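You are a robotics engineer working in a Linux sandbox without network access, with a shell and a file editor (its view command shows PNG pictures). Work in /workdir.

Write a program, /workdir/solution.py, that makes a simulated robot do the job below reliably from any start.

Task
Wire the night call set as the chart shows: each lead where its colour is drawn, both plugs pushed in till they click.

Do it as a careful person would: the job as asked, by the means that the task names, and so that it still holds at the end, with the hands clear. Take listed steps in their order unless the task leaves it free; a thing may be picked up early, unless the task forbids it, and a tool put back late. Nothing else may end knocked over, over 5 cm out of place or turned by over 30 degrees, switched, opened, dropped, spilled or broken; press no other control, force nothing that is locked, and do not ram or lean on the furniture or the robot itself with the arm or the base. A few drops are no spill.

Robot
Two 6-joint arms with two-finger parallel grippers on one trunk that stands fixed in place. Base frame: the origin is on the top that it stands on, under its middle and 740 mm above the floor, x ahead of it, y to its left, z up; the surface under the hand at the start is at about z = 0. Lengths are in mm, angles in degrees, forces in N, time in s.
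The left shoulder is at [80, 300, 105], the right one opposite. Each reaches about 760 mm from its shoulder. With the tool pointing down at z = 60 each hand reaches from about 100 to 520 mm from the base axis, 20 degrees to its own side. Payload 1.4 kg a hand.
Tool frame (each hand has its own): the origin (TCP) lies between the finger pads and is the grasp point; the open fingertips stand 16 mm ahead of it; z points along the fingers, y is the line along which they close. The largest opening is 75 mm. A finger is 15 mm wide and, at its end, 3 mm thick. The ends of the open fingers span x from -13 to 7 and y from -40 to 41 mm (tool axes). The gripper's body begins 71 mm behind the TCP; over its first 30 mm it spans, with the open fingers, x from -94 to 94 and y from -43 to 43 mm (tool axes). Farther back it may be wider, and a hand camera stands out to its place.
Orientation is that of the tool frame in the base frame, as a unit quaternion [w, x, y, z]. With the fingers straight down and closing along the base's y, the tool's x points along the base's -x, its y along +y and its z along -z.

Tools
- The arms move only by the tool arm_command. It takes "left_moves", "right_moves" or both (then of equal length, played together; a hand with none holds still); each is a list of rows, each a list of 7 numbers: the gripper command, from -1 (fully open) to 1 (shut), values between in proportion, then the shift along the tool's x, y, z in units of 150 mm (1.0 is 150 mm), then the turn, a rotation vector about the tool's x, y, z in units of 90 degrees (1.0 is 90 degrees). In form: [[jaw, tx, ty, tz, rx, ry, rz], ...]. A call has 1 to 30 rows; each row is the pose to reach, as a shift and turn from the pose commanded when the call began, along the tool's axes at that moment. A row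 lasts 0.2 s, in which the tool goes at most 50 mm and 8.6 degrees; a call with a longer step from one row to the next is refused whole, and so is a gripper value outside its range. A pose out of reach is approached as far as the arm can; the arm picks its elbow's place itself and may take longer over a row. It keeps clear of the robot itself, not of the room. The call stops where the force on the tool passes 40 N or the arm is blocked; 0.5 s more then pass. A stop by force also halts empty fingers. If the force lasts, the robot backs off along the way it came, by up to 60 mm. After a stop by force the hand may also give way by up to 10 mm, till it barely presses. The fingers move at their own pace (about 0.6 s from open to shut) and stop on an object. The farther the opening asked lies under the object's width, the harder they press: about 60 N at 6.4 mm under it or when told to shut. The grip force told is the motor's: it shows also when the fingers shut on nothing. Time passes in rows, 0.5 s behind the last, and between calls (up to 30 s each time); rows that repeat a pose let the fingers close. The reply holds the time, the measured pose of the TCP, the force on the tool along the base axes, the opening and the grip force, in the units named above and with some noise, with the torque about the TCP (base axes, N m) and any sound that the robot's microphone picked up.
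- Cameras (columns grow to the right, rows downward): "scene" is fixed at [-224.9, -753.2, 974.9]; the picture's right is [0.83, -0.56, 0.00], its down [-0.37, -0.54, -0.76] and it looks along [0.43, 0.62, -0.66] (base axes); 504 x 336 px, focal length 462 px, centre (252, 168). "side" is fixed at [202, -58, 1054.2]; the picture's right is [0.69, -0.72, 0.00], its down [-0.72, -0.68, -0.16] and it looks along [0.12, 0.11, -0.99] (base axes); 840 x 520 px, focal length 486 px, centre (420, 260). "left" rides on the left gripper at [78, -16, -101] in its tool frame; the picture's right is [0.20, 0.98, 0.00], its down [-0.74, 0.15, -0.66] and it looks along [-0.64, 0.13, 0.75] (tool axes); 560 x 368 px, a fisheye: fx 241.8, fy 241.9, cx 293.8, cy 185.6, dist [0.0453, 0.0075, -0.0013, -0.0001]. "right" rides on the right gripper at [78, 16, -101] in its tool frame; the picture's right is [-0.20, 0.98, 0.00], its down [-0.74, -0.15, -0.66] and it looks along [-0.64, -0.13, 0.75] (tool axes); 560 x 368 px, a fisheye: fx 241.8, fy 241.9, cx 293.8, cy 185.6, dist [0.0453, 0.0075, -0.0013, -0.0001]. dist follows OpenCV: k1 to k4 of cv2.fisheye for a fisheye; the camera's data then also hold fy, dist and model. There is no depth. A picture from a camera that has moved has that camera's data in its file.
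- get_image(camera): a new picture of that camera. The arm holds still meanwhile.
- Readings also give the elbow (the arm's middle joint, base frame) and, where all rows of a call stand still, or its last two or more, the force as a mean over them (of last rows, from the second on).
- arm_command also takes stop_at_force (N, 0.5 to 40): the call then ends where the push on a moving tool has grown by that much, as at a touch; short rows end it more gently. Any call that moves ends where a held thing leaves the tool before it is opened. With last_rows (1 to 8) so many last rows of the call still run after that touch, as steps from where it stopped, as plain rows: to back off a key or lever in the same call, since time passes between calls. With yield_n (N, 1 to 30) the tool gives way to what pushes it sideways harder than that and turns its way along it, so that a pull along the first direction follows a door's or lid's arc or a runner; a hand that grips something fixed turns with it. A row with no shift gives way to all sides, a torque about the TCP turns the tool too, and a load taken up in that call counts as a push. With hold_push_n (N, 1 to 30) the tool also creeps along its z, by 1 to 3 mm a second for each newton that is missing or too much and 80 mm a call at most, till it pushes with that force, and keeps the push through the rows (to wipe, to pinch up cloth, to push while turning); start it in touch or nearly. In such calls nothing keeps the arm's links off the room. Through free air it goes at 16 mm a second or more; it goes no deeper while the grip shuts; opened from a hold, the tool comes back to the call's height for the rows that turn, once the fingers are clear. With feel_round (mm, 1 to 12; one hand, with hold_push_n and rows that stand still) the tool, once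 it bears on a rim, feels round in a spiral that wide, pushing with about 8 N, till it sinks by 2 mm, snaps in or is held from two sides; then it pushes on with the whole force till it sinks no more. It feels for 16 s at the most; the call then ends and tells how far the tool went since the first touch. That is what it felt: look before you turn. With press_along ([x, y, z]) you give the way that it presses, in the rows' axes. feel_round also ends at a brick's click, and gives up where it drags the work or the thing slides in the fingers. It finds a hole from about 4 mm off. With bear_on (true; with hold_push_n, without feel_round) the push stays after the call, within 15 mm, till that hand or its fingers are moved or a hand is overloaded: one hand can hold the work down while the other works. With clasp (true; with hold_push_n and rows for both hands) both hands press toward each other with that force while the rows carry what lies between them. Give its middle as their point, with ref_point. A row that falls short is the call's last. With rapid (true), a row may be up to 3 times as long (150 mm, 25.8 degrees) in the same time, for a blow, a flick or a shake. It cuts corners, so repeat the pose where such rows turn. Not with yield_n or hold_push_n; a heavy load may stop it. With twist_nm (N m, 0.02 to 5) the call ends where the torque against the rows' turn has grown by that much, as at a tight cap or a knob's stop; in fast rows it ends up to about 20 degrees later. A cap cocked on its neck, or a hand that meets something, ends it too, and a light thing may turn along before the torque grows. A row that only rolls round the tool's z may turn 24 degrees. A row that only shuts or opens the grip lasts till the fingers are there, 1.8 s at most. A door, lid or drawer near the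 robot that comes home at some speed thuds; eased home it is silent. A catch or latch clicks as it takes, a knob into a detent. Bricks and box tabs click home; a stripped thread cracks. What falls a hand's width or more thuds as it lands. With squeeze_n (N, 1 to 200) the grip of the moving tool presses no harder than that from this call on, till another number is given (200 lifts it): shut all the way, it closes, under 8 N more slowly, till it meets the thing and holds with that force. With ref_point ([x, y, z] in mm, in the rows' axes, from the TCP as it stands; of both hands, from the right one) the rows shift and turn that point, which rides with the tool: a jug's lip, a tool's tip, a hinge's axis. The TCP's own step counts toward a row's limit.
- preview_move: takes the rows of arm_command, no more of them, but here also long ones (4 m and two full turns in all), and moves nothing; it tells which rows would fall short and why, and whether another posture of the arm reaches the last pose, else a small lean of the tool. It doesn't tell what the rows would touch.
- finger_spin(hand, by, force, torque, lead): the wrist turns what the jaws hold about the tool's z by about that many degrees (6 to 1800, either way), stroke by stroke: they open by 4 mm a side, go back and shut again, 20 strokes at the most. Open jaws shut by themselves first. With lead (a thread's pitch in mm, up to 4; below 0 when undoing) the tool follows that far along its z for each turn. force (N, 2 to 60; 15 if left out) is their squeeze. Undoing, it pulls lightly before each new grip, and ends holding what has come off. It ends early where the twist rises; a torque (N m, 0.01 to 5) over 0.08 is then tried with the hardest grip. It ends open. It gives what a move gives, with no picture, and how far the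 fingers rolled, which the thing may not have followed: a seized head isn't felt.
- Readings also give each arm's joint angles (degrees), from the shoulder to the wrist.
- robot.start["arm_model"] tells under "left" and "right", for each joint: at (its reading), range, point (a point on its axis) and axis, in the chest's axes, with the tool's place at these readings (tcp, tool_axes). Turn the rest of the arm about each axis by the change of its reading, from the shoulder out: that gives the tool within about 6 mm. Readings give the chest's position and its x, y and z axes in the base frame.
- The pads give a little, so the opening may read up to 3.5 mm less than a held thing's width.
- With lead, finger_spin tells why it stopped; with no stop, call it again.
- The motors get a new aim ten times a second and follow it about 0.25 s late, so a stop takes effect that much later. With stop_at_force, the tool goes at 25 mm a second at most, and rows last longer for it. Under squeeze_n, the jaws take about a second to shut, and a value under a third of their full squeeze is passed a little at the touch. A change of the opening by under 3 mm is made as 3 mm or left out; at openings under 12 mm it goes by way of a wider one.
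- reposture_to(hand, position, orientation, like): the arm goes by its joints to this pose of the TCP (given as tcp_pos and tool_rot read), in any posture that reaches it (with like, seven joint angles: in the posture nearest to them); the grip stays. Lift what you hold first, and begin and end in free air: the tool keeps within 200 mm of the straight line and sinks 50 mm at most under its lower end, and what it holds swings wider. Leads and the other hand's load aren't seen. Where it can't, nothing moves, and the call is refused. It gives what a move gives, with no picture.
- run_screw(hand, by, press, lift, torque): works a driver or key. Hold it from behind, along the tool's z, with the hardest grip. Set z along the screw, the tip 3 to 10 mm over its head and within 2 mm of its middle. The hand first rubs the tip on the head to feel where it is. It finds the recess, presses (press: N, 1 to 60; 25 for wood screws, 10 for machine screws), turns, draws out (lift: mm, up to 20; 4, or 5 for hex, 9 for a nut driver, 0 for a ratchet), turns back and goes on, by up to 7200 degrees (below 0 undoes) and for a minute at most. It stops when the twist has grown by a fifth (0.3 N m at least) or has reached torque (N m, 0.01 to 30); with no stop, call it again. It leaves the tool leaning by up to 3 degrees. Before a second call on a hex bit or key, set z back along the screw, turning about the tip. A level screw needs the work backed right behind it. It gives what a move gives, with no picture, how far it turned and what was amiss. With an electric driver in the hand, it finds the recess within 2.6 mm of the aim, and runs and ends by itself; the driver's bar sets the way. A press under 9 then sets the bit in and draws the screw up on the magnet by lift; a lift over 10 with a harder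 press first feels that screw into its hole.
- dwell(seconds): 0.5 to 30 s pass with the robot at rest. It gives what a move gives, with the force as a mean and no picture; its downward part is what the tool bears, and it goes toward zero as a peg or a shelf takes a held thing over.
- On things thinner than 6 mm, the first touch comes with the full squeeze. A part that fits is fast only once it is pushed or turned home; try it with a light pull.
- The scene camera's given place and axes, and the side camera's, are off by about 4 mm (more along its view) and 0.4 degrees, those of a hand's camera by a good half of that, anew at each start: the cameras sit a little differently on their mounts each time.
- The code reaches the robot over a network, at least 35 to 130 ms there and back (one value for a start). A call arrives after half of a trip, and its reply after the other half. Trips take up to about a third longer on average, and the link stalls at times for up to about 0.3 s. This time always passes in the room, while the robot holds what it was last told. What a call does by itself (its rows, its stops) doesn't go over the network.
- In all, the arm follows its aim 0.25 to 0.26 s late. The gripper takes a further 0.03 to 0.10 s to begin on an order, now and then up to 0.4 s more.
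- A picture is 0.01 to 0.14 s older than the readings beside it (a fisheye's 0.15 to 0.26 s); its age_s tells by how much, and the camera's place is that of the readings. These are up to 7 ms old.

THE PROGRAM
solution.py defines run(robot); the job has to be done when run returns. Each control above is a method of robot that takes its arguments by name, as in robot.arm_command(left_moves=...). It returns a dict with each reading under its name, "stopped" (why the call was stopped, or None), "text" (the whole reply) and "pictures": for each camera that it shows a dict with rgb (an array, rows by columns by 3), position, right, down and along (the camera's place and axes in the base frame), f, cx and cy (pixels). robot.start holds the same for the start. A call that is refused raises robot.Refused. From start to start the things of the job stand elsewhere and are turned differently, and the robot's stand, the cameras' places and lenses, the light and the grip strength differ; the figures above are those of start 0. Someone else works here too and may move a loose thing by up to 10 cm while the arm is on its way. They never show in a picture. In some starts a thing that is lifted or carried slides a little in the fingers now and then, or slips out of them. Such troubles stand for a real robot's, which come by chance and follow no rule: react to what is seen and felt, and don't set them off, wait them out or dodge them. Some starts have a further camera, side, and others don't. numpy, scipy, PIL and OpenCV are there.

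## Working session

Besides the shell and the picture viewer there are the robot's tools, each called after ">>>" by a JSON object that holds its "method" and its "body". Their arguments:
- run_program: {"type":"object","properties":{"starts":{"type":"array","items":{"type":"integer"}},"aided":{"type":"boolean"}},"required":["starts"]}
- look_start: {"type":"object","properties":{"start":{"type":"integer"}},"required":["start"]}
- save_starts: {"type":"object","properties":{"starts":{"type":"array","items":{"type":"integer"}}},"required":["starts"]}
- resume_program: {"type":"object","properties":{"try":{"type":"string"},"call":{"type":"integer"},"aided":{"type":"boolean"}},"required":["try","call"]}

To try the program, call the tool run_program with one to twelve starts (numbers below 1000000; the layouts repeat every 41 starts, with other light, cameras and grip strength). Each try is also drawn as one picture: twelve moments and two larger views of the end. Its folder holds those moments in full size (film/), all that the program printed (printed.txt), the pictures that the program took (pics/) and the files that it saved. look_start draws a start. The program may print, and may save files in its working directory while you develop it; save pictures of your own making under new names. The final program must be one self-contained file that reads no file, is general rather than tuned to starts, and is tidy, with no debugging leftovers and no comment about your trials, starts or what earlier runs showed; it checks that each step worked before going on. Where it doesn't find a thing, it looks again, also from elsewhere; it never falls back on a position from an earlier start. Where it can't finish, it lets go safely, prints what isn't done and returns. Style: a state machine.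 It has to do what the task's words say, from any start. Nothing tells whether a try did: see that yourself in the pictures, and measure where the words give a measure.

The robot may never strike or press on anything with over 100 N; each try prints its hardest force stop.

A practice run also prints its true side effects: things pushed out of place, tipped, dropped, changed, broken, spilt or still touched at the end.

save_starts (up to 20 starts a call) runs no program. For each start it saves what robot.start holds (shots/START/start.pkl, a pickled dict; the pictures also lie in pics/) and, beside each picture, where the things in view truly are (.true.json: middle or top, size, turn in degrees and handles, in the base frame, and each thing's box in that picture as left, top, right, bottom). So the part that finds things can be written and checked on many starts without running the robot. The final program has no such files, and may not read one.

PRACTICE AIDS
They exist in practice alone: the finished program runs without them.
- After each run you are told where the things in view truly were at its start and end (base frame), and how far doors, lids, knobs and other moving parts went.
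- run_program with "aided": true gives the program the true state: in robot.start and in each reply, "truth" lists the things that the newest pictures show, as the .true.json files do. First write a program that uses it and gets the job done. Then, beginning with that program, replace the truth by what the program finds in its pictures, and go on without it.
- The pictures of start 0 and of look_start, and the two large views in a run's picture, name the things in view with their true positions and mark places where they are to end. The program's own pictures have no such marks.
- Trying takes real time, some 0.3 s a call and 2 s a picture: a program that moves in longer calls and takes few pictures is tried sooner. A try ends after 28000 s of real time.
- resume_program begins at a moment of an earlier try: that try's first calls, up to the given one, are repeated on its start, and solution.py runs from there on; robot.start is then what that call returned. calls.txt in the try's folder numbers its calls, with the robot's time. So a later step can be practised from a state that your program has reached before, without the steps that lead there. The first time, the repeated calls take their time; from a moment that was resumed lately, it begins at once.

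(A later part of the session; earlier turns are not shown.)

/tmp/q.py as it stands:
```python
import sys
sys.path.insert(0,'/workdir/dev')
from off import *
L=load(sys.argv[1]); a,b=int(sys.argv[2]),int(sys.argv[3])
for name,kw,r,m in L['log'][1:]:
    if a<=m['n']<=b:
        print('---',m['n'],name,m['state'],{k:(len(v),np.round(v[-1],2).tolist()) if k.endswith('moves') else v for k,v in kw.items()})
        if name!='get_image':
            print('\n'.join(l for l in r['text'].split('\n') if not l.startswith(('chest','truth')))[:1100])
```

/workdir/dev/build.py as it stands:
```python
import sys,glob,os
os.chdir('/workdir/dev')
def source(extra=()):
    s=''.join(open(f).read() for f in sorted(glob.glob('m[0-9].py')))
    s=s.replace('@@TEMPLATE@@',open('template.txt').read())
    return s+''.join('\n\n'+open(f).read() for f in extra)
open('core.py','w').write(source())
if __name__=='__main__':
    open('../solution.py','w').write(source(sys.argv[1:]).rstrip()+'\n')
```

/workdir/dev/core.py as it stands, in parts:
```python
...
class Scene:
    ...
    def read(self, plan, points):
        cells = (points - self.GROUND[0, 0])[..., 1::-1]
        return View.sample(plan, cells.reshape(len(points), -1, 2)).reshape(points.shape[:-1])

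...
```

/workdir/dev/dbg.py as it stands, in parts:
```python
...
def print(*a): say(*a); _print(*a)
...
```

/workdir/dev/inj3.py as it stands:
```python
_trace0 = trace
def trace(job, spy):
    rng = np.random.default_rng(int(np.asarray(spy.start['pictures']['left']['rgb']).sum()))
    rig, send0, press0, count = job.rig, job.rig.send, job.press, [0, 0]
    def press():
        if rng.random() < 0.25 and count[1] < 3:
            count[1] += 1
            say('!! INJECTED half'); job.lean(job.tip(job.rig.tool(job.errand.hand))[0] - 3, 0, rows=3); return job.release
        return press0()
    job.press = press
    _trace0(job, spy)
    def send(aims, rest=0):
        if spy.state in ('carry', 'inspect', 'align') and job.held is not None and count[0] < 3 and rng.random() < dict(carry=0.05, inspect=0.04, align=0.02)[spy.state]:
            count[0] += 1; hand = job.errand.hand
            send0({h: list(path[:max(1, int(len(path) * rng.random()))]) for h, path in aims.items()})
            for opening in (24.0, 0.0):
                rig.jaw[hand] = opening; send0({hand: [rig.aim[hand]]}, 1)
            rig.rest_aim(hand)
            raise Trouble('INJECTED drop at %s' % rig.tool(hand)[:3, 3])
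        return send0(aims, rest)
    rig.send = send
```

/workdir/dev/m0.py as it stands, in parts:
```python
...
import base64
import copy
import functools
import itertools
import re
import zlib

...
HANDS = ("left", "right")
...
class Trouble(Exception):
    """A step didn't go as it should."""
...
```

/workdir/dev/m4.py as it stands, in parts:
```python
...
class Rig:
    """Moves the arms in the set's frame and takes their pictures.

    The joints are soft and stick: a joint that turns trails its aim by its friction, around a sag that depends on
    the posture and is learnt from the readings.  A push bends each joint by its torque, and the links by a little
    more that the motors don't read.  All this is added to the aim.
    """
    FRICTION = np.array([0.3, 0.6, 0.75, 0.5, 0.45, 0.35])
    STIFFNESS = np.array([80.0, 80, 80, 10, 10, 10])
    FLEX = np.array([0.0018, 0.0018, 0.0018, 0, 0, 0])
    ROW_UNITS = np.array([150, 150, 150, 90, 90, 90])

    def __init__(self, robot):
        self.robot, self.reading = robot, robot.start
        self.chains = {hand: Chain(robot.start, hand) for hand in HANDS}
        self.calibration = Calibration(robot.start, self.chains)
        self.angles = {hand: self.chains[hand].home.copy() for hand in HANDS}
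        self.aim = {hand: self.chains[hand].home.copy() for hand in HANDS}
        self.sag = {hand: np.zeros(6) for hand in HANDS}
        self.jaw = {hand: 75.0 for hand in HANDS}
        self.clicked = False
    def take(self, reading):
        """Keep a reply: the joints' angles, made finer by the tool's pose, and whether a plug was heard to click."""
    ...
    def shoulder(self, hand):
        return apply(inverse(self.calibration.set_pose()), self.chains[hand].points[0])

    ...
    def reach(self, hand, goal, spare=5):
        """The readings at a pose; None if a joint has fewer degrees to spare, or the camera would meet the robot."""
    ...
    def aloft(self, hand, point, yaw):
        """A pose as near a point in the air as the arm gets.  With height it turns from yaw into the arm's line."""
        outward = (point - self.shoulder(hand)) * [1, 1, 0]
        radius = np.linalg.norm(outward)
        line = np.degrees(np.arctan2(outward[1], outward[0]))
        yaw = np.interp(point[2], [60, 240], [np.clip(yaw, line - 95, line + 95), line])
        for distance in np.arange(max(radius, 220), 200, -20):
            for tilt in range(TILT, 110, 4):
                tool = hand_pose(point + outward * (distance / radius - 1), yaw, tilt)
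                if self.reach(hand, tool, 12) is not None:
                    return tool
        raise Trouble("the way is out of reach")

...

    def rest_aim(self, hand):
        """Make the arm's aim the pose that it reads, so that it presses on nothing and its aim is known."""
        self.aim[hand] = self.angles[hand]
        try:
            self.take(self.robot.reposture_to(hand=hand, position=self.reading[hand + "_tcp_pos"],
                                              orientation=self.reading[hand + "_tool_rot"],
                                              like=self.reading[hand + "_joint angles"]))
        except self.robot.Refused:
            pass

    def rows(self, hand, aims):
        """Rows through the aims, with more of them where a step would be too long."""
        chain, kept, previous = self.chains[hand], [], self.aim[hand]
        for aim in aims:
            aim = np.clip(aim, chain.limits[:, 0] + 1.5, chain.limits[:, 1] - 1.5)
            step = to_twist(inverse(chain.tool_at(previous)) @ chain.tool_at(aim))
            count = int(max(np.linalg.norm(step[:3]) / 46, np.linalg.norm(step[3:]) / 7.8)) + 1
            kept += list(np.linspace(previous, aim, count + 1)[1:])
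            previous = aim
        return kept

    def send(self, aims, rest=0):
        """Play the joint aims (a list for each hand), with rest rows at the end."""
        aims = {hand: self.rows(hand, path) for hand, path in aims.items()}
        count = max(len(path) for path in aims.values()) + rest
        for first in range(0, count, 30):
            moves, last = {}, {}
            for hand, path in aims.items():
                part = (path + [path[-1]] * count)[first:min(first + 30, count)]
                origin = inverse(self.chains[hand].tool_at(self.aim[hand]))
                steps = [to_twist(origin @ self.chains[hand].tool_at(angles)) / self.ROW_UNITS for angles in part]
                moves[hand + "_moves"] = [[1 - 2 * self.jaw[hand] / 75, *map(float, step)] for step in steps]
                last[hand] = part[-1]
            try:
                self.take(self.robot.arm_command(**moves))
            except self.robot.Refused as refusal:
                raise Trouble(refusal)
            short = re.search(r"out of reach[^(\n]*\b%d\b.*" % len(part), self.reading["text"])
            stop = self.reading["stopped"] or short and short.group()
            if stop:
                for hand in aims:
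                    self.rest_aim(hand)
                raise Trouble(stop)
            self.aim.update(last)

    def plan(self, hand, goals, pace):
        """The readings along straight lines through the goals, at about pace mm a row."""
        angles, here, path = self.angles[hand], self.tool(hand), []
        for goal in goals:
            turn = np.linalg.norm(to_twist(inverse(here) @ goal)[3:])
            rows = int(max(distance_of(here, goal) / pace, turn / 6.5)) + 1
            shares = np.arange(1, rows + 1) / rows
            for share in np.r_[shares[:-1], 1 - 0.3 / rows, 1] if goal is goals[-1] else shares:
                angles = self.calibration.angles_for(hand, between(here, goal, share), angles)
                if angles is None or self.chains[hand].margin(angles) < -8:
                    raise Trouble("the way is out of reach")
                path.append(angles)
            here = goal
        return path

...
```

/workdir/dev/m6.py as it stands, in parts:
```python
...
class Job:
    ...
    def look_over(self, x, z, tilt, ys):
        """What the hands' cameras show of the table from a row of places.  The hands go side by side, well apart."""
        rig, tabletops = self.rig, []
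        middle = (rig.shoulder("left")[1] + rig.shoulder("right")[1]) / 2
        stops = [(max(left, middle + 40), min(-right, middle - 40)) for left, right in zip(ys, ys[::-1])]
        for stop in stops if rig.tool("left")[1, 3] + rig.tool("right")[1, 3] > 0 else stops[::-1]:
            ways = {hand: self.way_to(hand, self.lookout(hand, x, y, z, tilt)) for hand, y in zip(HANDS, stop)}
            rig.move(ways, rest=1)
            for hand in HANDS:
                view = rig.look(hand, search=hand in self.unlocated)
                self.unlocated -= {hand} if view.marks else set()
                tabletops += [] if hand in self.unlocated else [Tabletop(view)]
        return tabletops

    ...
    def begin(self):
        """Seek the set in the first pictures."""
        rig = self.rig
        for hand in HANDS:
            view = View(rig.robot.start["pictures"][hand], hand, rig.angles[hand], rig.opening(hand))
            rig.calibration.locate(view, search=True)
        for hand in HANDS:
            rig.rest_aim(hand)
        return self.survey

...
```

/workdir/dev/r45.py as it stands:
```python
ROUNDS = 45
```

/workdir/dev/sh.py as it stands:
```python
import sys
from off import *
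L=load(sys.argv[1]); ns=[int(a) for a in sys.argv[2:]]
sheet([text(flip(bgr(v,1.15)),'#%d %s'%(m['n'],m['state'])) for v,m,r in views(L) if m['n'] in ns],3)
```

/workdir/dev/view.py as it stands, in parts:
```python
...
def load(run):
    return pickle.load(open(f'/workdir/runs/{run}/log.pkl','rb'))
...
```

```bash
cd /workdir/dev; grep -n -B4 -A4 '!! stopped' /workdir/runs/031_start45/trace.txt | cut -c1-220; python3 /tmp/q.py 031_start45 1102 1106 | grep -v ^left; grep -l '!! stopped' /workdir/runs/*/trace.txt; python3 sh.py 032_start99 420 424 428
```

```text
370-#1082 t1485 cpu3.6 survey: gre(-136,391,-9 f0.99) gre(-102,451,-9 f0.99) yel(-85,-302,-19 f0.96) yel(-63,-238,-19 f0.96) marks [8, 20, 17, 15, 17, 8, 10, 9, 13, 10]
371-#1097 t1485 cpu1.0 choose: right yellow(-85,-302,-19) behind 0 turned 0 skew 0 way 0 -> (-90,-349,0) other (-90,-281,0)
372-#1097 t1491 cpu0.4 approach: [ -85.6 -302.2] yaw -18.8 fit 0.96 way 0 under {}
373-#1099 t1495 cpu0.2 reach_down: 
374:     !! stopped in row 1 (right hand): the force on the tool passed its limit at 40 N (the readings are from after the stop); the commanded pose is now the measured one
375-#1103 t1498 cpu0.1 grip: held [ 0.4  0.  -1.3  0.  -0.   0. ] w 10.8 roll None sag [ 0.1  0.1 -0.3  0.1  0.1  0.1]
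376-#1107 t1510 cpu0.1 lift: 
377-#1115 t1517 cpu0.1 set_down: 
378-#1117 t1522 cpu0.0 lay_down: 
--- 1102 arm_command reach_down {'right_moves': (4, [0.35, 0.06, 0.02, 0.09, -0.0, -0.0, -0.01])}
clock: 1495.2
right_tcp_pos: [329.8, -350.2, 15.4]
right_tool_rot: [0.284, 0.171, 0.942, -0.056]
right_ft_force: [-1.9, 0.5, 5.6]
right_ft_torque: [-0.02, -0.07, -0.06]
right_grip_width: 23.9
right_grasp_force: 0.1
right_joint angles: [-7.6, -13.4, 0.0, 145.9, 14.6, 97.6, 10.7]
right_elbow: [19.1, -295.0, 362.1]
right joints allow a turn about the tool's z of: [110.0, -140.0]
--- 1103 get_image reach_down {'camera': 'right'}
--- 1104 arm_command grip {'right_moves': (2, [1.0, 0.0, 0.0, 0.0, 0.0, 0.0, 0.0])}
clock: 1496.3
right_tcp_pos: [331.4, -350.1, 16.2]
right_tool_rot: [0.288, 0.171, 0.941, -0.056]
right_ft_force: [-0.1, -0.7, -0.2]
right_mean force: [-1.6, -0.09, 5.9]
right_ft_torque: [0.02, -0.07, 0.03]
right_grip_width: 10.8
right_grasp_force: 59.6
right_joint angles: [-7.5, -13.4, 0.0, 145.9, 14.2, 97.8, 10.8]
right_elbow: [19.1, -295.0, 362.1]
right joints allow a turn about the tool's z of: [110.0, -140.0]
stops so far: 1, the hardest at 40 N
stopped in row 1 (right hand): the force on the tool passed its limit at 40 N (the readings are from after the stop); the commanded pose is now the measured one
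--- 1105 reposture_to grip {'hand': 'right', 'position': [331.4, -350.1, 16.2], 'orientation': [0.288, 0.171, 0.941, -0.056], 'like': [-7.5, -13.4, 0.0, 145.9, 14.2, 97.8, 10.8]}
clock: 1497.1
right_tcp_pos: [331.4, -350.1, 16.2]
right_tool_rot: [0.288, 0.171, 0.941, -0.056]
right_ft_force: [-0.4, -0.4, -0.4]
right_ft_torque: [0.0, -0.02, 0.02]
right_grip_width: 10.8
right_grasp_force: 60.4
right_joint angles: [-7.5, -13.4, 0.0, 145.9, 14.2, 97.7, 10.8]
right_elbow: [19.1, -295.0, 362.1]
stops so far: 1, the hardest at 40 N
--- 1106 arm_command grip {'right_moves': (2, [1.0, 0.0, 0.0, 0.0, 0.0, 0.0, 0.0])}
clock: 1498.1
right_tcp_pos: [331.4, -350.1, 16.2]
right_tool_rot: [0.288, 0.171, 0.941, -0.056]
right_ft_force: [-0.5, -0.4, -0.6]
right_mean force: [0.12, -0.37, -0.07]
right_ft_torque: [-0.04, 0.01, 0.02]
right_grip_width: 10.8
right_grasp_force: 60.0
right_joint angles: [-7.5, -13.4, 0.0, 145.9, 14.2, 97.7, 10.8]
right_elbow: [19.1, -295.0, 362.1]
right joints allow a turn about the tool's z of: [110.0, -140.0]
stops so far: 1, the hardest at 40 N
/workdir/runs/014_start1/trace.txt
/workdir/runs/014_start3/trace.txt
/workdir/runs/016_start1/trace.txt
/workdir/runs/017_start10/trace.txt
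/workdir/runs/021_start16/trace.txt
/workdir/runs/021_start2/trace.txt
/workdir/runs/023_start16/trace.txt
/workdir/runs/023_start2/trace.txt
/workdir/runs/025_start12/trace.txt
/workdir/runs/030_start25/trace.txt
/workdir/runs/031_start45/trace.txt
/workdir/runs/032_start99/trace.txt
```

View /tmp/a.png

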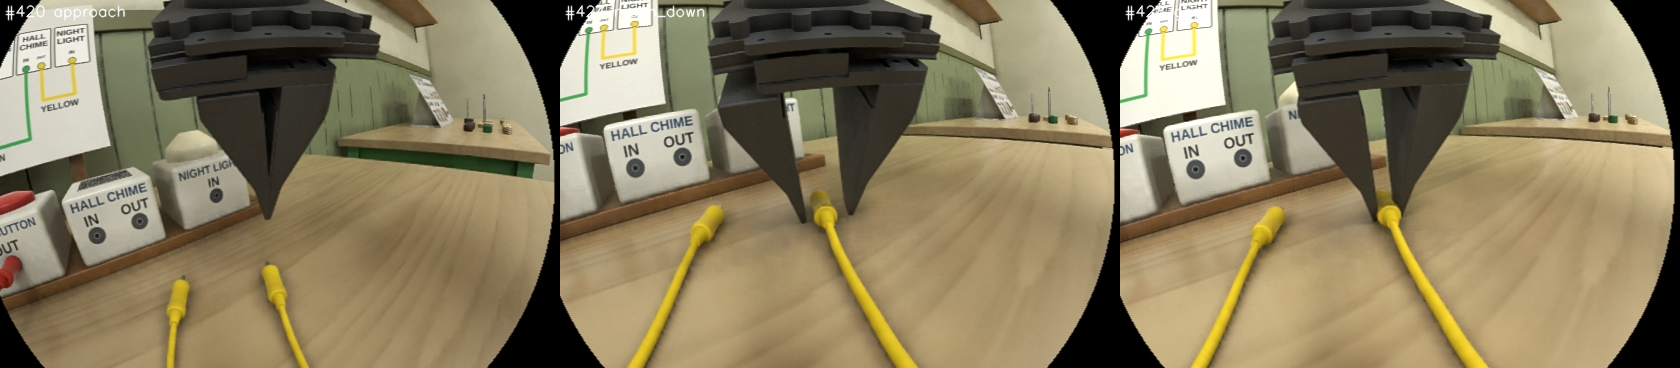

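```bash
cd /workdir/dev; mkdir -p old/v33 && cp m?.py old/v33/; python3 - <<'E'
s=open('m4.py').read()
old=s[s.index('            short = re.search('):s.index('    def plan(self')]
new='''            self.aim.update(last)
            stop = self.reading["stopped"]
            if stop or "out of reach" in self.reading["text"]:
                self.rest_aims()
                if stop:
                    raise Trouble(stop)
                return

'''
s=s.replace(old,new)
s=s.replace('''        """Play the joint aims (a list for each hand), with rest rows at the end."""''','''        """Play the joint aims (a list for each hand), with rest rows at the end, as far as they can be reached."""''')
old=s[s.index('    def rest_aim(self'):s.index('    def rows(self')]
new='''    def rest_aims(self):
        """Make each arm's aim the pose that it reads, so that it presses on nothing and its aim is known."""
        for hand in HANDS:
            self.aim[hand] = self.angles[hand]
            with contextlib.suppress(self.robot.Refused):
                self.take(self.robot.reposture_to(hand=hand, position=self.reading[hand + "_tcp_pos"],
                                                  orientation=self.reading[hand + "_tool_rot"],
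                                                  like=self.reading[hand + "_joint angles"]))

'''
s=s.replace(old,new)
s=s.replace("            self.rest_aim(hand)\n            raise Trouble(\"the %s hand is held","            self.rest_aims()\n            raise Trouble(\"the %s hand is held")
s=s.replace('''                if self.reach(hand, tool, 12) is not None:
                    return tool
''','''                angles = self.reach(hand, tool, 12)
                if angles is not None and angles[2] > self.STRETCHED_ELBOW + 12:
                    return tool
''')
s=s.replace("    ROW_UNITS = np.array([150, 150, 150, 90, 90, 90])\n","    ROW_UNITS = np.array([150, 150, 150, 90, 90, 90])\n    STRETCHED_ELBOW = 14\n")
open('m4.py','w').write(s)
s=open('m6.py').read()
s=s.replace('''        for hand in HANDS:
            rig.rest_aim(hand)
''','''        rig.rest_aims()
''')
open('m6.py','w').write(s)
s=open('m0.py').read()
s=s.replace("import re\n","").replace("import copy\n","import contextlib\nimport copy\n")
open('m0.py','w').write(s)
E
grep -n "rest_aim\b\|rest_aim(\|\bre\.\b" m?.py inj*.py dbg.py; sed -i 's/rig.rest_aim(hand)/rig.rest_aims()/' inj*.py; grep -n "rest_aims" m?.py
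cat > /tmp/q3.py <<'E'
import sys
sys.path.insert(0,'/workdir/dev')
from off import *
L=load('032_start99')
class R: start=L['log'][0][2]
rig=Rig(R); sn=L['snaps'][max(L['snaps'])]; rig.calibration.__dict__.update(sn['cal'])
for hand in HANDS:
  sh=rig.shoulder(hand)
  for z in (400,440,515):
    row=[]
    for r in range(240,660,40):
        p=np.r_[sh[0]+r*0.6,sh[1]-np.sign(sh[1])*r*0.8,z]; o=[]
        for e in (-10,14):
            rig.STRETCHED_ELBOW=e; t=rig.aloft(hand,p,0); a=rig.reach(hand,t,0)
            o.append('%d/%d/%d'%(np.linalg.norm((t[:3,3]-sh)[:2])-r+0.01,np.degrees(np.arccos(-t[2,2])),a[2]))
        row.append('>'.join(o))
    print(hand,z,' '.join(row))
E
python3 /tmp/q3.py
```

```text
inj.py:12:            rig.rest_aim(hand)
inj3.py:18:            rig.rest_aim(hand)
m4.py:88:    def rest_aims(self):
m4.py:127:                self.rest_aims()
m4.py:175:            self.rest_aims()
m6.py:150:        rig.rest_aims()
left 400 0/58/65>0/58/65 0/58/62>0/58/62 0/58/58>0/58/58 0/58/50>0/58/50 0/58/39>0/58/39 0/61/38>0/61/38 0/65/36>0/65/36 0/70/30>0/70/30 0/78/41>0/78/41 0/81/29>0/81/29 0/89/30>0/89/30
left 440 0/65/59>0/65/59 0/65/57>0/65/57 0/61/41>0/61/41 0/65/46>0/65/46 0/65/34>0/65/34 0/70/36>0/70/36 0/74/35>0/74/35 0/78/31>0/78/31 0/81/16>0/86/41 0/89/30>0/89/30 0/98/28>0/98/28
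left 515 0/78/37>0/78/37 0/78/36>0/78/36 0/78/30>0/78/30 0/81/41>0/81/41 0/81/29>0/81/29 0/86/35>0/86/35 0/89/35>0/89/35 0/93/32>0/93/32 0/98/19>0/101/40 0/105/24>-19/105/41 -39/105/24>-59/105/41
right 400 0/58/66>0/58/66 0/58/64>0/58/64 0/58/59>0/58/59 0/58/52>0/58/52 0/58/40>0/58/40 0/61/40>0/61/40 0/65/37>0/65/37 0/70/32>0/70/32 0/78/42>0/78/42 0/81/31>0/81/31 0/89/31>0/89/31
right 440 0/65/60>0/65/60 0/65/58>0/65/58 0/61/43>0/61/43 0/65/47>0/65/47 0/65/36>0/65/36 0/70/37>0/70/37 0/74/36>0/74/36 0/78/32>0/78/32 0/81/19>0/86/43 0/89/31>0/89/31 0/98/29>0/98/29
right 515 0/78/38>0/78/38 0/78/37>0/78/37 0/78/32>0/78/32 0/81/42>0/81/42 0/81/31>0/81/31 0/86/36>0/86/36 0/89/37>0/89/37 0/93/34>0/93/34 0/98/21>0/101/41 0/105/26>0/105/26 -39/105/26>-39/105/26
```

```bash
cd /workdir/dev; rm -f /workdir/runs/031_*/log.pkl; python3 build.py dbg.py inj3.py r45.py; python3 -c "
import ast; ast.parse(open('/workdir/solution.py').read())
for s in (135,127,139,124,152): print(s, s%41)"
```

```text
135 12
127 4
139 16
124 1
152 29
```

>>> {"method": "run_program", "body": {"starts": [135,127,139,124,152], "aided": true}}

```text
start 135: the program ran to its end; ended at 1077 s after 834 calls; force stops 0; side effects: none; picture: runs/033_start135/film.png
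truly, at the start (base frame, mm): black lead middle [301.0, 96.0, 2.0]; black plug middle [414.0, 129.0, 6.0], turned -91.0 degrees; black plug middle [413.0, 61.0, 6.0], turned -91.0 degrees; blue lead middle [245.0, -66.0, 4.0]; blue plug middle [384.0, -44.0, 7.0], turned -89.0 degrees; blue plug middle [349.0, -113.0, 8.0], turned -90.0 degrees; red lead middle [237.0, 244.0, 3.0]; red plug middle [361.0, 218.0, 8.0], turned -116.0 degrees; red plug middle [332.0, 157.0, 8.0], turned -118.0 degrees; green lead middle [289.0, 311.0, 4.0]; green plug middle [384.0, 387.0, 6.0], turned -64.0 degrees; green plug middle [405.0, 324.0, 6.0], turned -69.0 degrees; yellow lead middle [201.0, -135.0, 3.0]; yellow plug middle [303.0, -161.0, 7.0], turned -130.0 degrees; yellow plug middle [299.0, -221.0, 6.0], turned -118.0 degrees
truly, at the end (base frame, mm): black lead middle [365.0, 242.0, 25.0]; black plug middle [460.0, 365.0, 42.0], turned -89.0 degrees; black plug middle [460.0, 125.0, 42.0], turned -92.0 degrees; blue lead middle [351.0, 205.0, 20.0]; blue plug middle [470.0, 260.0, 42.0], turned -90.0 degrees; blue plug middle [470.0, 168.0, 42.0], turned -90.0 degrees; red lead middle [350.0, -10.0, 19.0]; red plug middle [470.0, 36.0, 42.0], turned -90.0 degrees; red plug middle [470.0, -55.0, 42.0], turned -90.0 degrees; green lead middle [362.0, -33.0, 25.0]; green plug middle [462.0, 80.0, 42.0], turned -90.0 degrees; green plug middle [462.0, -139.0, 42.0], turned -90.0 degrees; yellow lead middle [352.0, -232.0, 26.0]; yellow plug middle [462.0, -181.0, 42.0], turned 91.0 degrees; yellow plug middle [462.0, -265.0, 42.0], turned -90.0 degrees
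trouble in inspect: the plug sits askew in the fingers
trouble in carry: INJECTED drop at [ -78.9 -183.6  121. ]
All five leads are wired as the chart shows.
FILLED [0, 1, 2, 3, 4, 5, 6, 7, 8, 9] troubles 2 rounds 19

start 127: the program ran to its end; ended at 1353 s after 1009 calls; force stops 0; side effects: none; picture: runs/033_start127/film.png
truly, at the start (base frame, mm): black lead middle [209.0, -23.0, 5.0]; black plug middle [325.0, -7.0, 6.0], turned -101.0 degrees; black plug middle [311.0, -74.0, 6.0], turned -101.0 degrees; blue lead middle [108.0, -114.0, 3.0]; blue plug middle [221.0, -54.0, 8.0], turned -78.0 degrees; blue plug middle [235.0, -121.0, 8.0], turned -78.0 degrees; red lead middle [227.0, 74.0, 3.0]; red plug middle [330.0, 149.0, 8.0], turned -69.0 degrees; red plug middle [355.0, 86.0, 8.0], turned -69.0 degrees; green lead middle [210.0, 309.0, 2.0]; green plug middle [330.0, 299.0, 6.0], turned -112.0 degrees; green plug middle [305.0, 235.0, 6.0], turned -112.0 degrees; yellow lead middle [245.0, -283.0, 2.0]; yellow plug middle [365.0, -289.0, 6.0], turned -109.0 degrees; yellow plug middle [343.0, -353.0, 6.0], turned -109.0 degrees
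truly, at the end (base frame, mm): black lead middle [315.0, 141.0, 27.0]; black plug middle [410.0, 265.0, 43.0], turned -89.0 degrees; black plug middle [409.0, 25.0, 42.0], turned -91.0 degrees; blue lead middle [299.0, 111.0, 22.0]; blue plug middle [419.0, 160.0, 42.0], turned -90.0 degrees; blue plug middle [419.0, 68.0, 42.0], turned -90.0 degrees; red lead middle [307.0, -119.0, 34.0]; red plug middle [420.0, -64.0, 42.0], turned -90.0 degrees; red plug middle [420.0, -155.0, 42.0], turned -90.0 degrees; green lead middle [310.0, -133.0, 43.0]; green plug middle [412.0, -20.0, 42.0], turned -89.0 degrees; green plug middle [412.0, -239.0, 42.0], turned -90.0 degrees; yellow lead middle [299.0, -322.0, 24.0]; yellow plug middle [412.0, -281.0, 42.0], turned -90.0 degrees; yellow plug middle [412.0, -365.0, 42.0], turned -90.0 degrees
trouble in carry: INJECTED drop at [-76.5  97.7 109.1]
trouble in inspect: INJECTED drop at [-39.3 113.3  62.5]
trouble in align: INJECTED drop at [-52.7 321.5  50.6]
trouble in inspect: the plug sits askew in the fingers
All five leads are wired as the chart shows.
FILLED [0, 1, 2, 3, 4, 5, 6, 7, 8, 9] troubles 4 rounds 23

start 139: the program ran to its end; ended at 1112 s after 861 calls; force stops 0; side effects: none; picture: runs/033_start139/film.png
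truly, at the start (base frame, mm): black lead middle [300.0, -75.0, 5.0]; black plug middle [387.0, 1.0, 6.0], turned -66.0 degrees; black plug middle [415.0, -61.0, 6.0], turned -66.0 degrees; blue lead middle [187.0, -122.0, 4.0]; blue plug middle [288.0, -48.0, 8.0], turned -70.0 degrees; blue plug middle [315.0, -105.0, 8.0], turned -72.0 degrees; red lead middle [238.0, 114.0, 3.0]; red plug middle [332.0, 202.0, 8.0], turned -64.0 degrees; red plug middle [363.0, 139.0, 8.0], turned -64.0 degrees; green lead middle [307.0, 200.0, 3.0]; green plug middle [408.0, 266.0, 6.0], turned -74.0 degrees; green plug middle [426.0, 201.0, 6.0], turned -74.0 degrees; yellow lead middle [211.0, -156.0, 2.0]; yellow plug middle [331.0, -170.0, 6.0], turned -113.0 degrees; yellow plug middle [303.0, -231.0, 6.0], turned -110.0 degrees
truly, at the end (base frame, mm): black lead middle [365.0, 242.0, 28.0]; black plug middle [460.0, 365.0, 43.0], turned -88.0 degrees; black plug middle [460.0, 125.0, 42.0], turned -91.0 degrees; blue lead middle [350.0, 211.0, 23.0]; blue plug middle [470.0, 260.0, 42.0], turned -90.0 degrees; blue plug middle [470.0, 168.0, 42.0], turned -90.0 degrees; red lead middle [350.0, -7.0, 19.0]; red plug middle [470.0, 36.0, 42.0], turned -90.0 degrees; red plug middle [470.0, -55.0, 42.0], turned -90.0 degrees; green lead middle [361.0, -31.0, 25.0]; green plug middle [462.0, 80.0, 42.0], turned -90.0 degrees; green plug middle [462.0, -139.0, 42.0], turned -90.0 degrees; yellow lead middle [349.0, -222.0, 24.0]; yellow plug middle [462.0, -181.0, 42.0], turned -90.0 degrees; yellow plug middle [462.0, -265.0, 42.0], turned -90.0 degrees
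trouble in inspect: INJECTED drop at [-75.  111.4  81.4]
trouble in align: INJECTED drop at [-67.8 -21.1  47.3]
All five leads are wired as the chart shows.
FILLED [0, 1, 2, 3, 4, 5, 6, 7, 8, 9] troubles 2 rounds 19

start 124: the program ran to its end; ended at 1323 s after 946 calls; force stops 0; side effects: none; picture: runs/033_start124/film.png
truly, at the start (base frame, mm): black lead middle [304.0, -88.0, 2.0]; black plug middle [412.0, -41.0, 6.0], turned -83.0 degrees; black plug middle [420.0, -109.0, 6.0], turned -83.0 degrees; blue lead middle [210.0, -52.0, 4.0]; blue plug middle [337.0, -36.0, 8.0], turned -98.0 degrees; blue plug middle [326.0, -104.0, 8.0], turned -98.0 degrees; red lead middle [240.0, 150.0, 3.0]; red plug middle [351.0, 212.0, 8.0], turned -77.0 degrees; red plug middle [367.0, 145.0, 8.0], turned -77.0 degrees; green lead middle [254.0, 367.0, 2.0]; green plug middle [371.0, 395.0, 6.0], turned -93.0 degrees; green plug middle [367.0, 327.0, 6.0], turned -93.0 degrees; yellow lead middle [303.0, -230.0, 2.0]; yellow plug middle [417.0, -192.0, 6.0], turned -88.0 degrees; yellow plug middle [420.0, -260.0, 6.0], turned -88.0 degrees
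truly, at the end (base frame, mm): black lead middle [367.0, 243.0, 22.0]; black plug middle [460.0, 365.0, 42.0], turned -90.0 degrees; black plug middle [460.0, 125.0, 43.0], turned -91.0 degrees; blue lead middle [350.0, 207.0, 24.0]; blue plug middle [470.0, 260.0, 42.0], turned -90.0 degrees; blue plug middle [470.0, 168.0, 42.0], turned -90.0 degrees; red lead middle [351.0, -7.0, 19.0]; red plug middle [470.0, 36.0, 42.0], turned -90.0 degrees; red plug middle [470.0, -55.0, 42.0], turned -90.0 degrees; green lead middle [361.0, -31.0, 24.0]; green plug middle [462.0, 80.0, 42.0], turned -90.0 degrees; green plug middle [462.0, -139.0, 42.0], turned -90.0 degrees; yellow lead middle [349.0, -222.0, 24.0]; yellow plug middle [462.0, -181.0, 42.0], turned -90.0 degrees; yellow plug middle [462.0, -265.0, 42.0], turned -90.0 degrees
trouble in carry: INJECTED drop at [-126.1  125.1  147.4]
trouble in inspect: INJECTED drop at [-58.8 203.   50.4]
trouble in carry: INJECTED drop at [-97.9 198.2 136.3]
trouble in inspect: the plug sits askew in the fingers
trouble in inspect: the plug sits askew in the fingers
All five leads are wired as the chart shows.
FILLED [0, 1, 2, 3, 4, 5, 6, 7, 8, 9] troubles 5 rounds 21

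start 152: the program ran to its end; ended at 980 s after 732 calls; force stops 0; side effects: none; picture: runs/033_start152/film.png
truly, at the start (base frame, mm): black lead middle [290.0, 82.0, 2.0]; black plug middle [407.0, 84.0, 6.0], turned -106.0 degrees; black plug middle [389.0, 18.0, 6.0], turned -106.0 degrees; blue lead middle [258.0, -137.0, 3.0]; blue plug middle [361.0, -63.0, 8.0], turned -70.0 degrees; blue plug middle [385.0, -127.0, 8.0], turned -70.0 degrees; red lead middle [253.0, 173.0, 3.0]; red plug middle [377.0, 208.0, 8.0], turned -90.0 degrees; red plug middle [377.0, 140.0, 8.0], turned -90.0 degrees; green lead middle [199.0, 352.0, 2.0]; green plug middle [317.0, 330.0, 6.0], turned -117.0 degrees; green plug middle [286.0, 270.0, 6.0], turned -117.0 degrees; yellow lead middle [205.0, -240.0, 2.0]; yellow plug middle [320.0, -204.0, 6.0], turned -89.0 degrees; yellow plug middle [321.0, -272.0, 6.0], turned -89.0 degrees
truly, at the end (base frame, mm): black lead middle [367.0, 243.0, 22.0]; black plug middle [460.0, 365.0, 42.0], turned -89.0 degrees; black plug middle [460.0, 124.0, 43.0], turned -91.0 degrees; blue lead middle [349.0, 209.0, 23.0]; blue plug middle [470.0, 260.0, 42.0], turned -90.0 degrees; blue plug middle [470.0, 168.0, 42.0], turned -90.0 degrees; red lead middle [350.0, -9.0, 19.0]; red plug middle [470.0, 36.0, 42.0], turned -90.0 degrees; red plug middle [470.0, -55.0, 42.0], turned -90.0 degrees; green lead middle [362.0, -32.0, 25.0]; green plug middle [462.0, 80.0, 42.0], turned -90.0 degrees; green plug middle [462.0, -139.0, 42.0], turned -90.0 degrees; yellow lead middle [350.0, -215.0, 26.0]; yellow plug middle [462.0, -181.0, 42.0], turned -90.0 degrees; yellow plug middle [462.0, -265.0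, 42.0], turned -90.0 degrees
trouble in inspect: INJECTED drop at [-70.5 202.9  66.3]
trouble in carry: INJECTED drop at [-106.6  115.6  151.2]
trouble in carry: INJECTED drop at [-179.2  143.5  175.4]
All five leads are wired as the chart shows.
FILLED [0, 1, 2, 3, 4, 5, 6, 7, 8, 9] troubles 3 rounds 16
```

```bash
cd /workdir/runs; for r in 033_start135 033_start127 033_start124; do echo == $r; grep -B22 -A3 'sits askew' $r/trace.txt | cut -c1-170; done; grep -c "INJECTED half" 033*/trace.txt; grep -c "regrip:" 033*/trace.txt; grep -c "regrip:" 032*/trace.txt
```

```text
== 033_start135
#448 t615 cpu0.1 inspect: held [-0.9  0.  -0.6  0.   1.4  0. ] w 13.7 roll 38 sag [-0.1 -0.  -0.2 -0.1 -0.1 -0. ]
     look align marks 14 tip [-4.5  0.8 -0.4] turn [38.1 -0.1 -0.1] [(array([ 14.2, -13.2,   0.2]), 1)]
     look align marks 14 tip [-4.5 -0.   0.1] turn [38.1 -0.2  0.1] [(array([ 14.1, -13.3,  -0.3]), 1)]
#452 t619 cpu0.1 align: 
     lean -1.0 1 -> 0.8 askew [ 0.  -0.1 -0.1] e 0.9 Fx -4 
     lean 0.0 7 -> 4.1 askew [ 0.  -0.1 -0.4] e 5.7 Fx -9 
     lean 5.0 10 -> 12.4 askew [ 0.  -0.9 -0.9] e 7.3 Fx -14 
#456 t623 cpu0.0 enter: 
!! INJECTED half
     lean 12.0 0 -> 11.9 askew [ 0.  -0.  -0.2] e 1.1 Fx 0 
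#459 t624 cpu0.0 press: 
#460 t626 cpu0.0 release: 
#462 t641 cpu3.7 survey: gre(-133,501,10 f0.99) gre(-148,403,10 f0.99) yel(-189,-411,-146 f0.95) yel(-27,-334,15 f0.98) marks [8, 19, 17, 15, 17, 8, 10, 8, 12, 10]
#477 t641 cpu0.0 choose: right red(-24,-105,0) behind 0 turned 0 skew 0 way -1 -> SOCKET 6 other 
#477 t650 cpu0.2 regrip: 
     look withdraw marks 14 tip [21.5 -0.1 -0.2] turn [38.2  0.  -0.3] [(array([  4.3, -13.4,  -0.9]), 2)]
     lean 16.5 -3 -> 20.2 askew [ 0.  -0.1  0. ] e 2.4 Fx 7 
     lean 15.2 -6 -> -9.7 askew [-0.   5.   2.7] e 1.7 Fx 1 
     lean -12.0 0 -> -8.9 askew [-0.   0.3  0. ] e 1.0 Fx 2 
#481 t653 cpu0.1 withdraw: 
     look inspect marks 15 tip [ 10.  -13.5  10.9] turn [38.6 -2.7 -0.2] [(array([  4.2, -13. ,  -0.6]), 6)]
#485 t656 cpu0.1 inspect: held [-10.    0.2  -1.1   0.   -2.4   0. ] w 13.2 roll None sag [ 0.2  0.1 -0.2 -0.1  0.1  0.1]
trouble in inspect: the plug sits askew in the fingers
#488 t657 cpu0.1 recover: 
#489 t663 cpu0.0 lay_down: 
#493 t666 cpu0.0 release: 
== 033_start127
#652 t900 cpu0.1 inspect: held [ 0.2  0.2 -0.9  0.   0.2  0. ] w 13.7 roll 38 sag [-0.   0.2 -0.2 -0.2 -0.1 -0.1]
     look align marks 14 tip [-4.2  0.5  0.3] turn [37.8 -0.2  0.2] [(array([ 0.1, -8. , -0. ]), 0)]
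#656 t903 cpu0.1 align: 
     lean -1.0 1 -> 0.5 askew [ 0.  -0.5  0.3] e 1.4 Fx -6 
     lean 0.0 7 -> 2.6 askew [ 0.  -0.5  0.1] e 7.2 Fx -10 
     lean 5.0 10 -> 10.7 askew [ 0.  -1.1 -0.1] e 9.0 Fx -13 
#658 t907 cpu0.0 enter: 
!! INJECTED half
     lean 10.0 0 -> 10.3 askew [ 0.  -0.7  0.3] e 1.5 Fx -2 
#661 t908 cpu0.0 press: 
#662 t911 cpu0.0 release: 
#664 t927 cpu3.8 survey: gre(-103,451,-10 f0.99) gre(-133,393,-9 f0.99) yel(-85,-302,-18 f0.98) yel(-62,-238,-18 f0.97) marks [8, 20, 15, 15, 18, 8, 10, 8, 13, 10]
#679 t927 cpu0.0 choose: right red(-24,-105,0) behind 0 turned 0 skew 0 way -1 -> SOCKET 6 other 
#679 t935 cpu0.1 regrip: 
     look withdraw marks 16 tip [20.9 -1.   0.5] turn [38.4  0.1 -0.1] [(array([-9.9, -7.2, -1.2]), 3)]
     lean 15.9 -3 -> 16.8 askew [ 0.  -0.1  0.1] e 3.3 Fx 7 
     lean 11.8 -3 -> 13.2 askew [ 0.  -0.1  0.2] e 3.6 Fx 5 
     lean 8.2 -3 -> -6.7 askew [-0.   4.1  0.7] e 0.7 Fx 5 
     lean -12.0 0 -> -13.3 askew [ 0.   1.1 -0.3] e 0.5 Fx 5 
#683 t940 cpu0.1 withdraw: 
     look inspect marks 15 tip [ 10.7 -17.8   9.2] turn [37.7 -2.7 -0.1] [(array([-10.1,  -6.7,  -2.4]), 6)]
#688 t943 cpu0.1 inspect: held [-10.7   0.2  -2.8   0.   -1.9   0. ] w 13.3 roll None sag [ 0.   0.2 -0.3 -0.  -0.1  0.1]
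trouble in inspect: the plug sits askew in the fingers
#691 t944 cpu0.1 recover: 
#692 t950 cpu0.0 lay_down: 
#696 t953 cpu0.0 release: 
== 033_start124
     look align marks 15 tip [-5.9  0.2 -0.4] turn [38.2 -0.  -0.1] [(array([ 2.7, -5.9,  0.3]), 0)]
#498 t727 cpu0.2 align: 
     lean -1.0 1 -> 1.5 askew [ 0.  -0.4 -0.1] e 0.9 Fx -5 
     lean 0.0 7 -> 5.4 askew [ 0.  -0.7 -0.5] e 5.2 Fx -8 
     lean 5.0 10 -> 15.6 askew [ 0.  -1.7 -1.2] e 7.3 Fx -10 
#502 t731 cpu0.0 enter: 
!! INJECTED half
     lean 15.2 0 -> 15.8 askew [-0.   0.1  0. ] e 0.7 Fx -4 
#505 t732 cpu0.0 press: 
#506 t736 cpu0.0 release: 
#508 t752 cpu4.2 survey: gre(-129,498,12 f0.99) gre(-137,420,16 f0.98) red(-135,-8,39 f0.98) yel(-61,-242,1 f0.98) yel(-57,-310,1 f0.97) marks [8, 21, 16, 14, 17, 7, 10, 
#523 t752 cpu0.0 choose: right red(-24,-105,0) behind 0 turned 0 skew 0 way -1 -> SOCKET 6 other 
#523 t762 cpu0.1 regrip: 
     look withdraw marks 16 tip [21.8 -1.4  1.3] turn [38.3 -0.2 -0.2] [(array([-3., -5., -1.]), 0)]
     lean 16.8 -3 -> 20.6 askew [ 0.  -0.1 -0.1] e 2.4 Fx 3 
     lean 15.6 -6 -> 20.6 askew [ 0.  -0.1  0.2] e 5.2 Fx 8 
     lean 15.6 -9 -> 13.8 askew [-0.   0.7  0.8] e 7.3 Fx 4 
     lean 8.8 -9 -> -36.2 askew [-0.   9.6  4.5] e 1.3 Fx 2 
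     lean -12.0 0 -> -9.4 askew [-0.   0.4  0.5] e 0.9 Fx 3 
#527 t768 cpu0.1 withdraw: 
     look inspect marks 16 tip [  6.9 -15.    6.3] turn [38.4 -1.8 -0.2] [(array([-3.4, -5.5, -0.1]), 8)]
#533 t771 cpu0.1 inspect: held [-6.7  0.2 -1.9  0.  -6.2  0. ] w 13.3 roll None sag [-0.1  0.   0.  -0.1  0.   0.1]
trouble in inspect: the plug sits askew in the fingers
#536 t773 cpu0.1 recover: 
#537 t779 cpu0.0 lay_down: 
#541 t782 cpu0.0 release: 
--
#580 t840 cpu0.1 inspect: held [ 0.8 -0.2 -0.5  0.   0.6  0. ] w 13.7 roll 38 sag [-0.  -0.1  0.  -0.5 -0.2  0.1]
     look align marks 15 tip [-5.   0.3  0.2] turn [38.2 -0.3  0.2] [(array([ 2.8, -6.1,  0.2]), 0)]
#584 t842 cpu0.1 align: 
     lean -1.0 1 -> 1.6 askew [ 0.  -0.3  0.2] e 0.9 Fx -5 
     lean 0.0 7 -> 6.6 askew [ 0.  -0.7 -0.4] e 5.4 Fx -8 
     lean 5.0 10 -> 12.3 askew [ 0.  -1.2 -0.7] e 7.5 Fx -13 
#586 t846 cpu0.0 enter: 
!! INJECTED half
     lean 11.9 0 -> 12.1 askew [-0.   0.5  0.4] e 0.5 Fx -7 
#589 t848 cpu0.0 press: 
#590 t850 cpu0.0 release: 
#592 t867 cpu4.3 survey: gre(-129,498,12 f0.99) gre(-137,420,16 f0.98) red(-122,-22,27 f0.99) yel(-61,-242,1 f0.98) yel(-58,-309,1 f0.95) marks [8, 22, 15, 14, 17, 8, 10,
#607 t867 cpu0.0 choose: right red(-24,-105,0) behind 0 turned 0 skew 0 way -1 -> SOCKET 6 other 
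#607 t876 cpu0.1 regrip: 
     look withdraw marks 15 tip [21.9 -0.4  0.2] turn [38.2 -0.1 -0.1] [(array([-7.1, -6.2,  0.2]), 1)]
     lean 16.9 -3 -> 20.7 askew [ 0.  -0.   0.2] e 2.1 Fx 6 
     lean 15.7 -6 -> 14.4 askew [-0.   0.7  0.5] e 4.2 Fx 7 
     lean 9.4 -6 -> -17.2 askew [-0.   6.   2.6] e 1.0 Fx 2 
     lean -12.0 0 -> -8.8 askew [ 0.   0.1 -0.2] e 0.8 Fx 2 
#611 t881 cpu0.1 withdraw: 
     look inspect marks 16 tip [ 10.6 -17.4   9.9] turn [38.3 -2.7 -0.6] [(array([-7.2, -5.7, -0.1]), 3)]
#616 t884 cpu0.1 inspect: held [-10.7   0.2  -0.9   0.    0.5   0. ] w 13.3 roll None sag [ 0.  -0.  -0.  -0.2  0.1  0.1]
trouble in inspect: the plug sits askew in the fingers
#619 t886 cpu0.1 recover: 
#620 t892 cpu0.0 lay_down: 
#624 t895 cpu0.0 release: 
033_start124/trace.txt:3
033_start127/trace.txt:3
033_start135/trace.txt:3
033_start139/trace.txt:2
033_start152/trace.txt:0
033_start124/trace.txt:3
033_start127/trace.txt:3
033_start135/trace.txt:3
033_start139/trace.txt:2
033_start152/trace.txt:0
032_start104/trace.txt:0
032_start117/trace.txt:0
032_start86/trace.txt:0
032_start91/trace.txt:0
032_start94/trace.txt:0
032_start99/trace.txt:0
```

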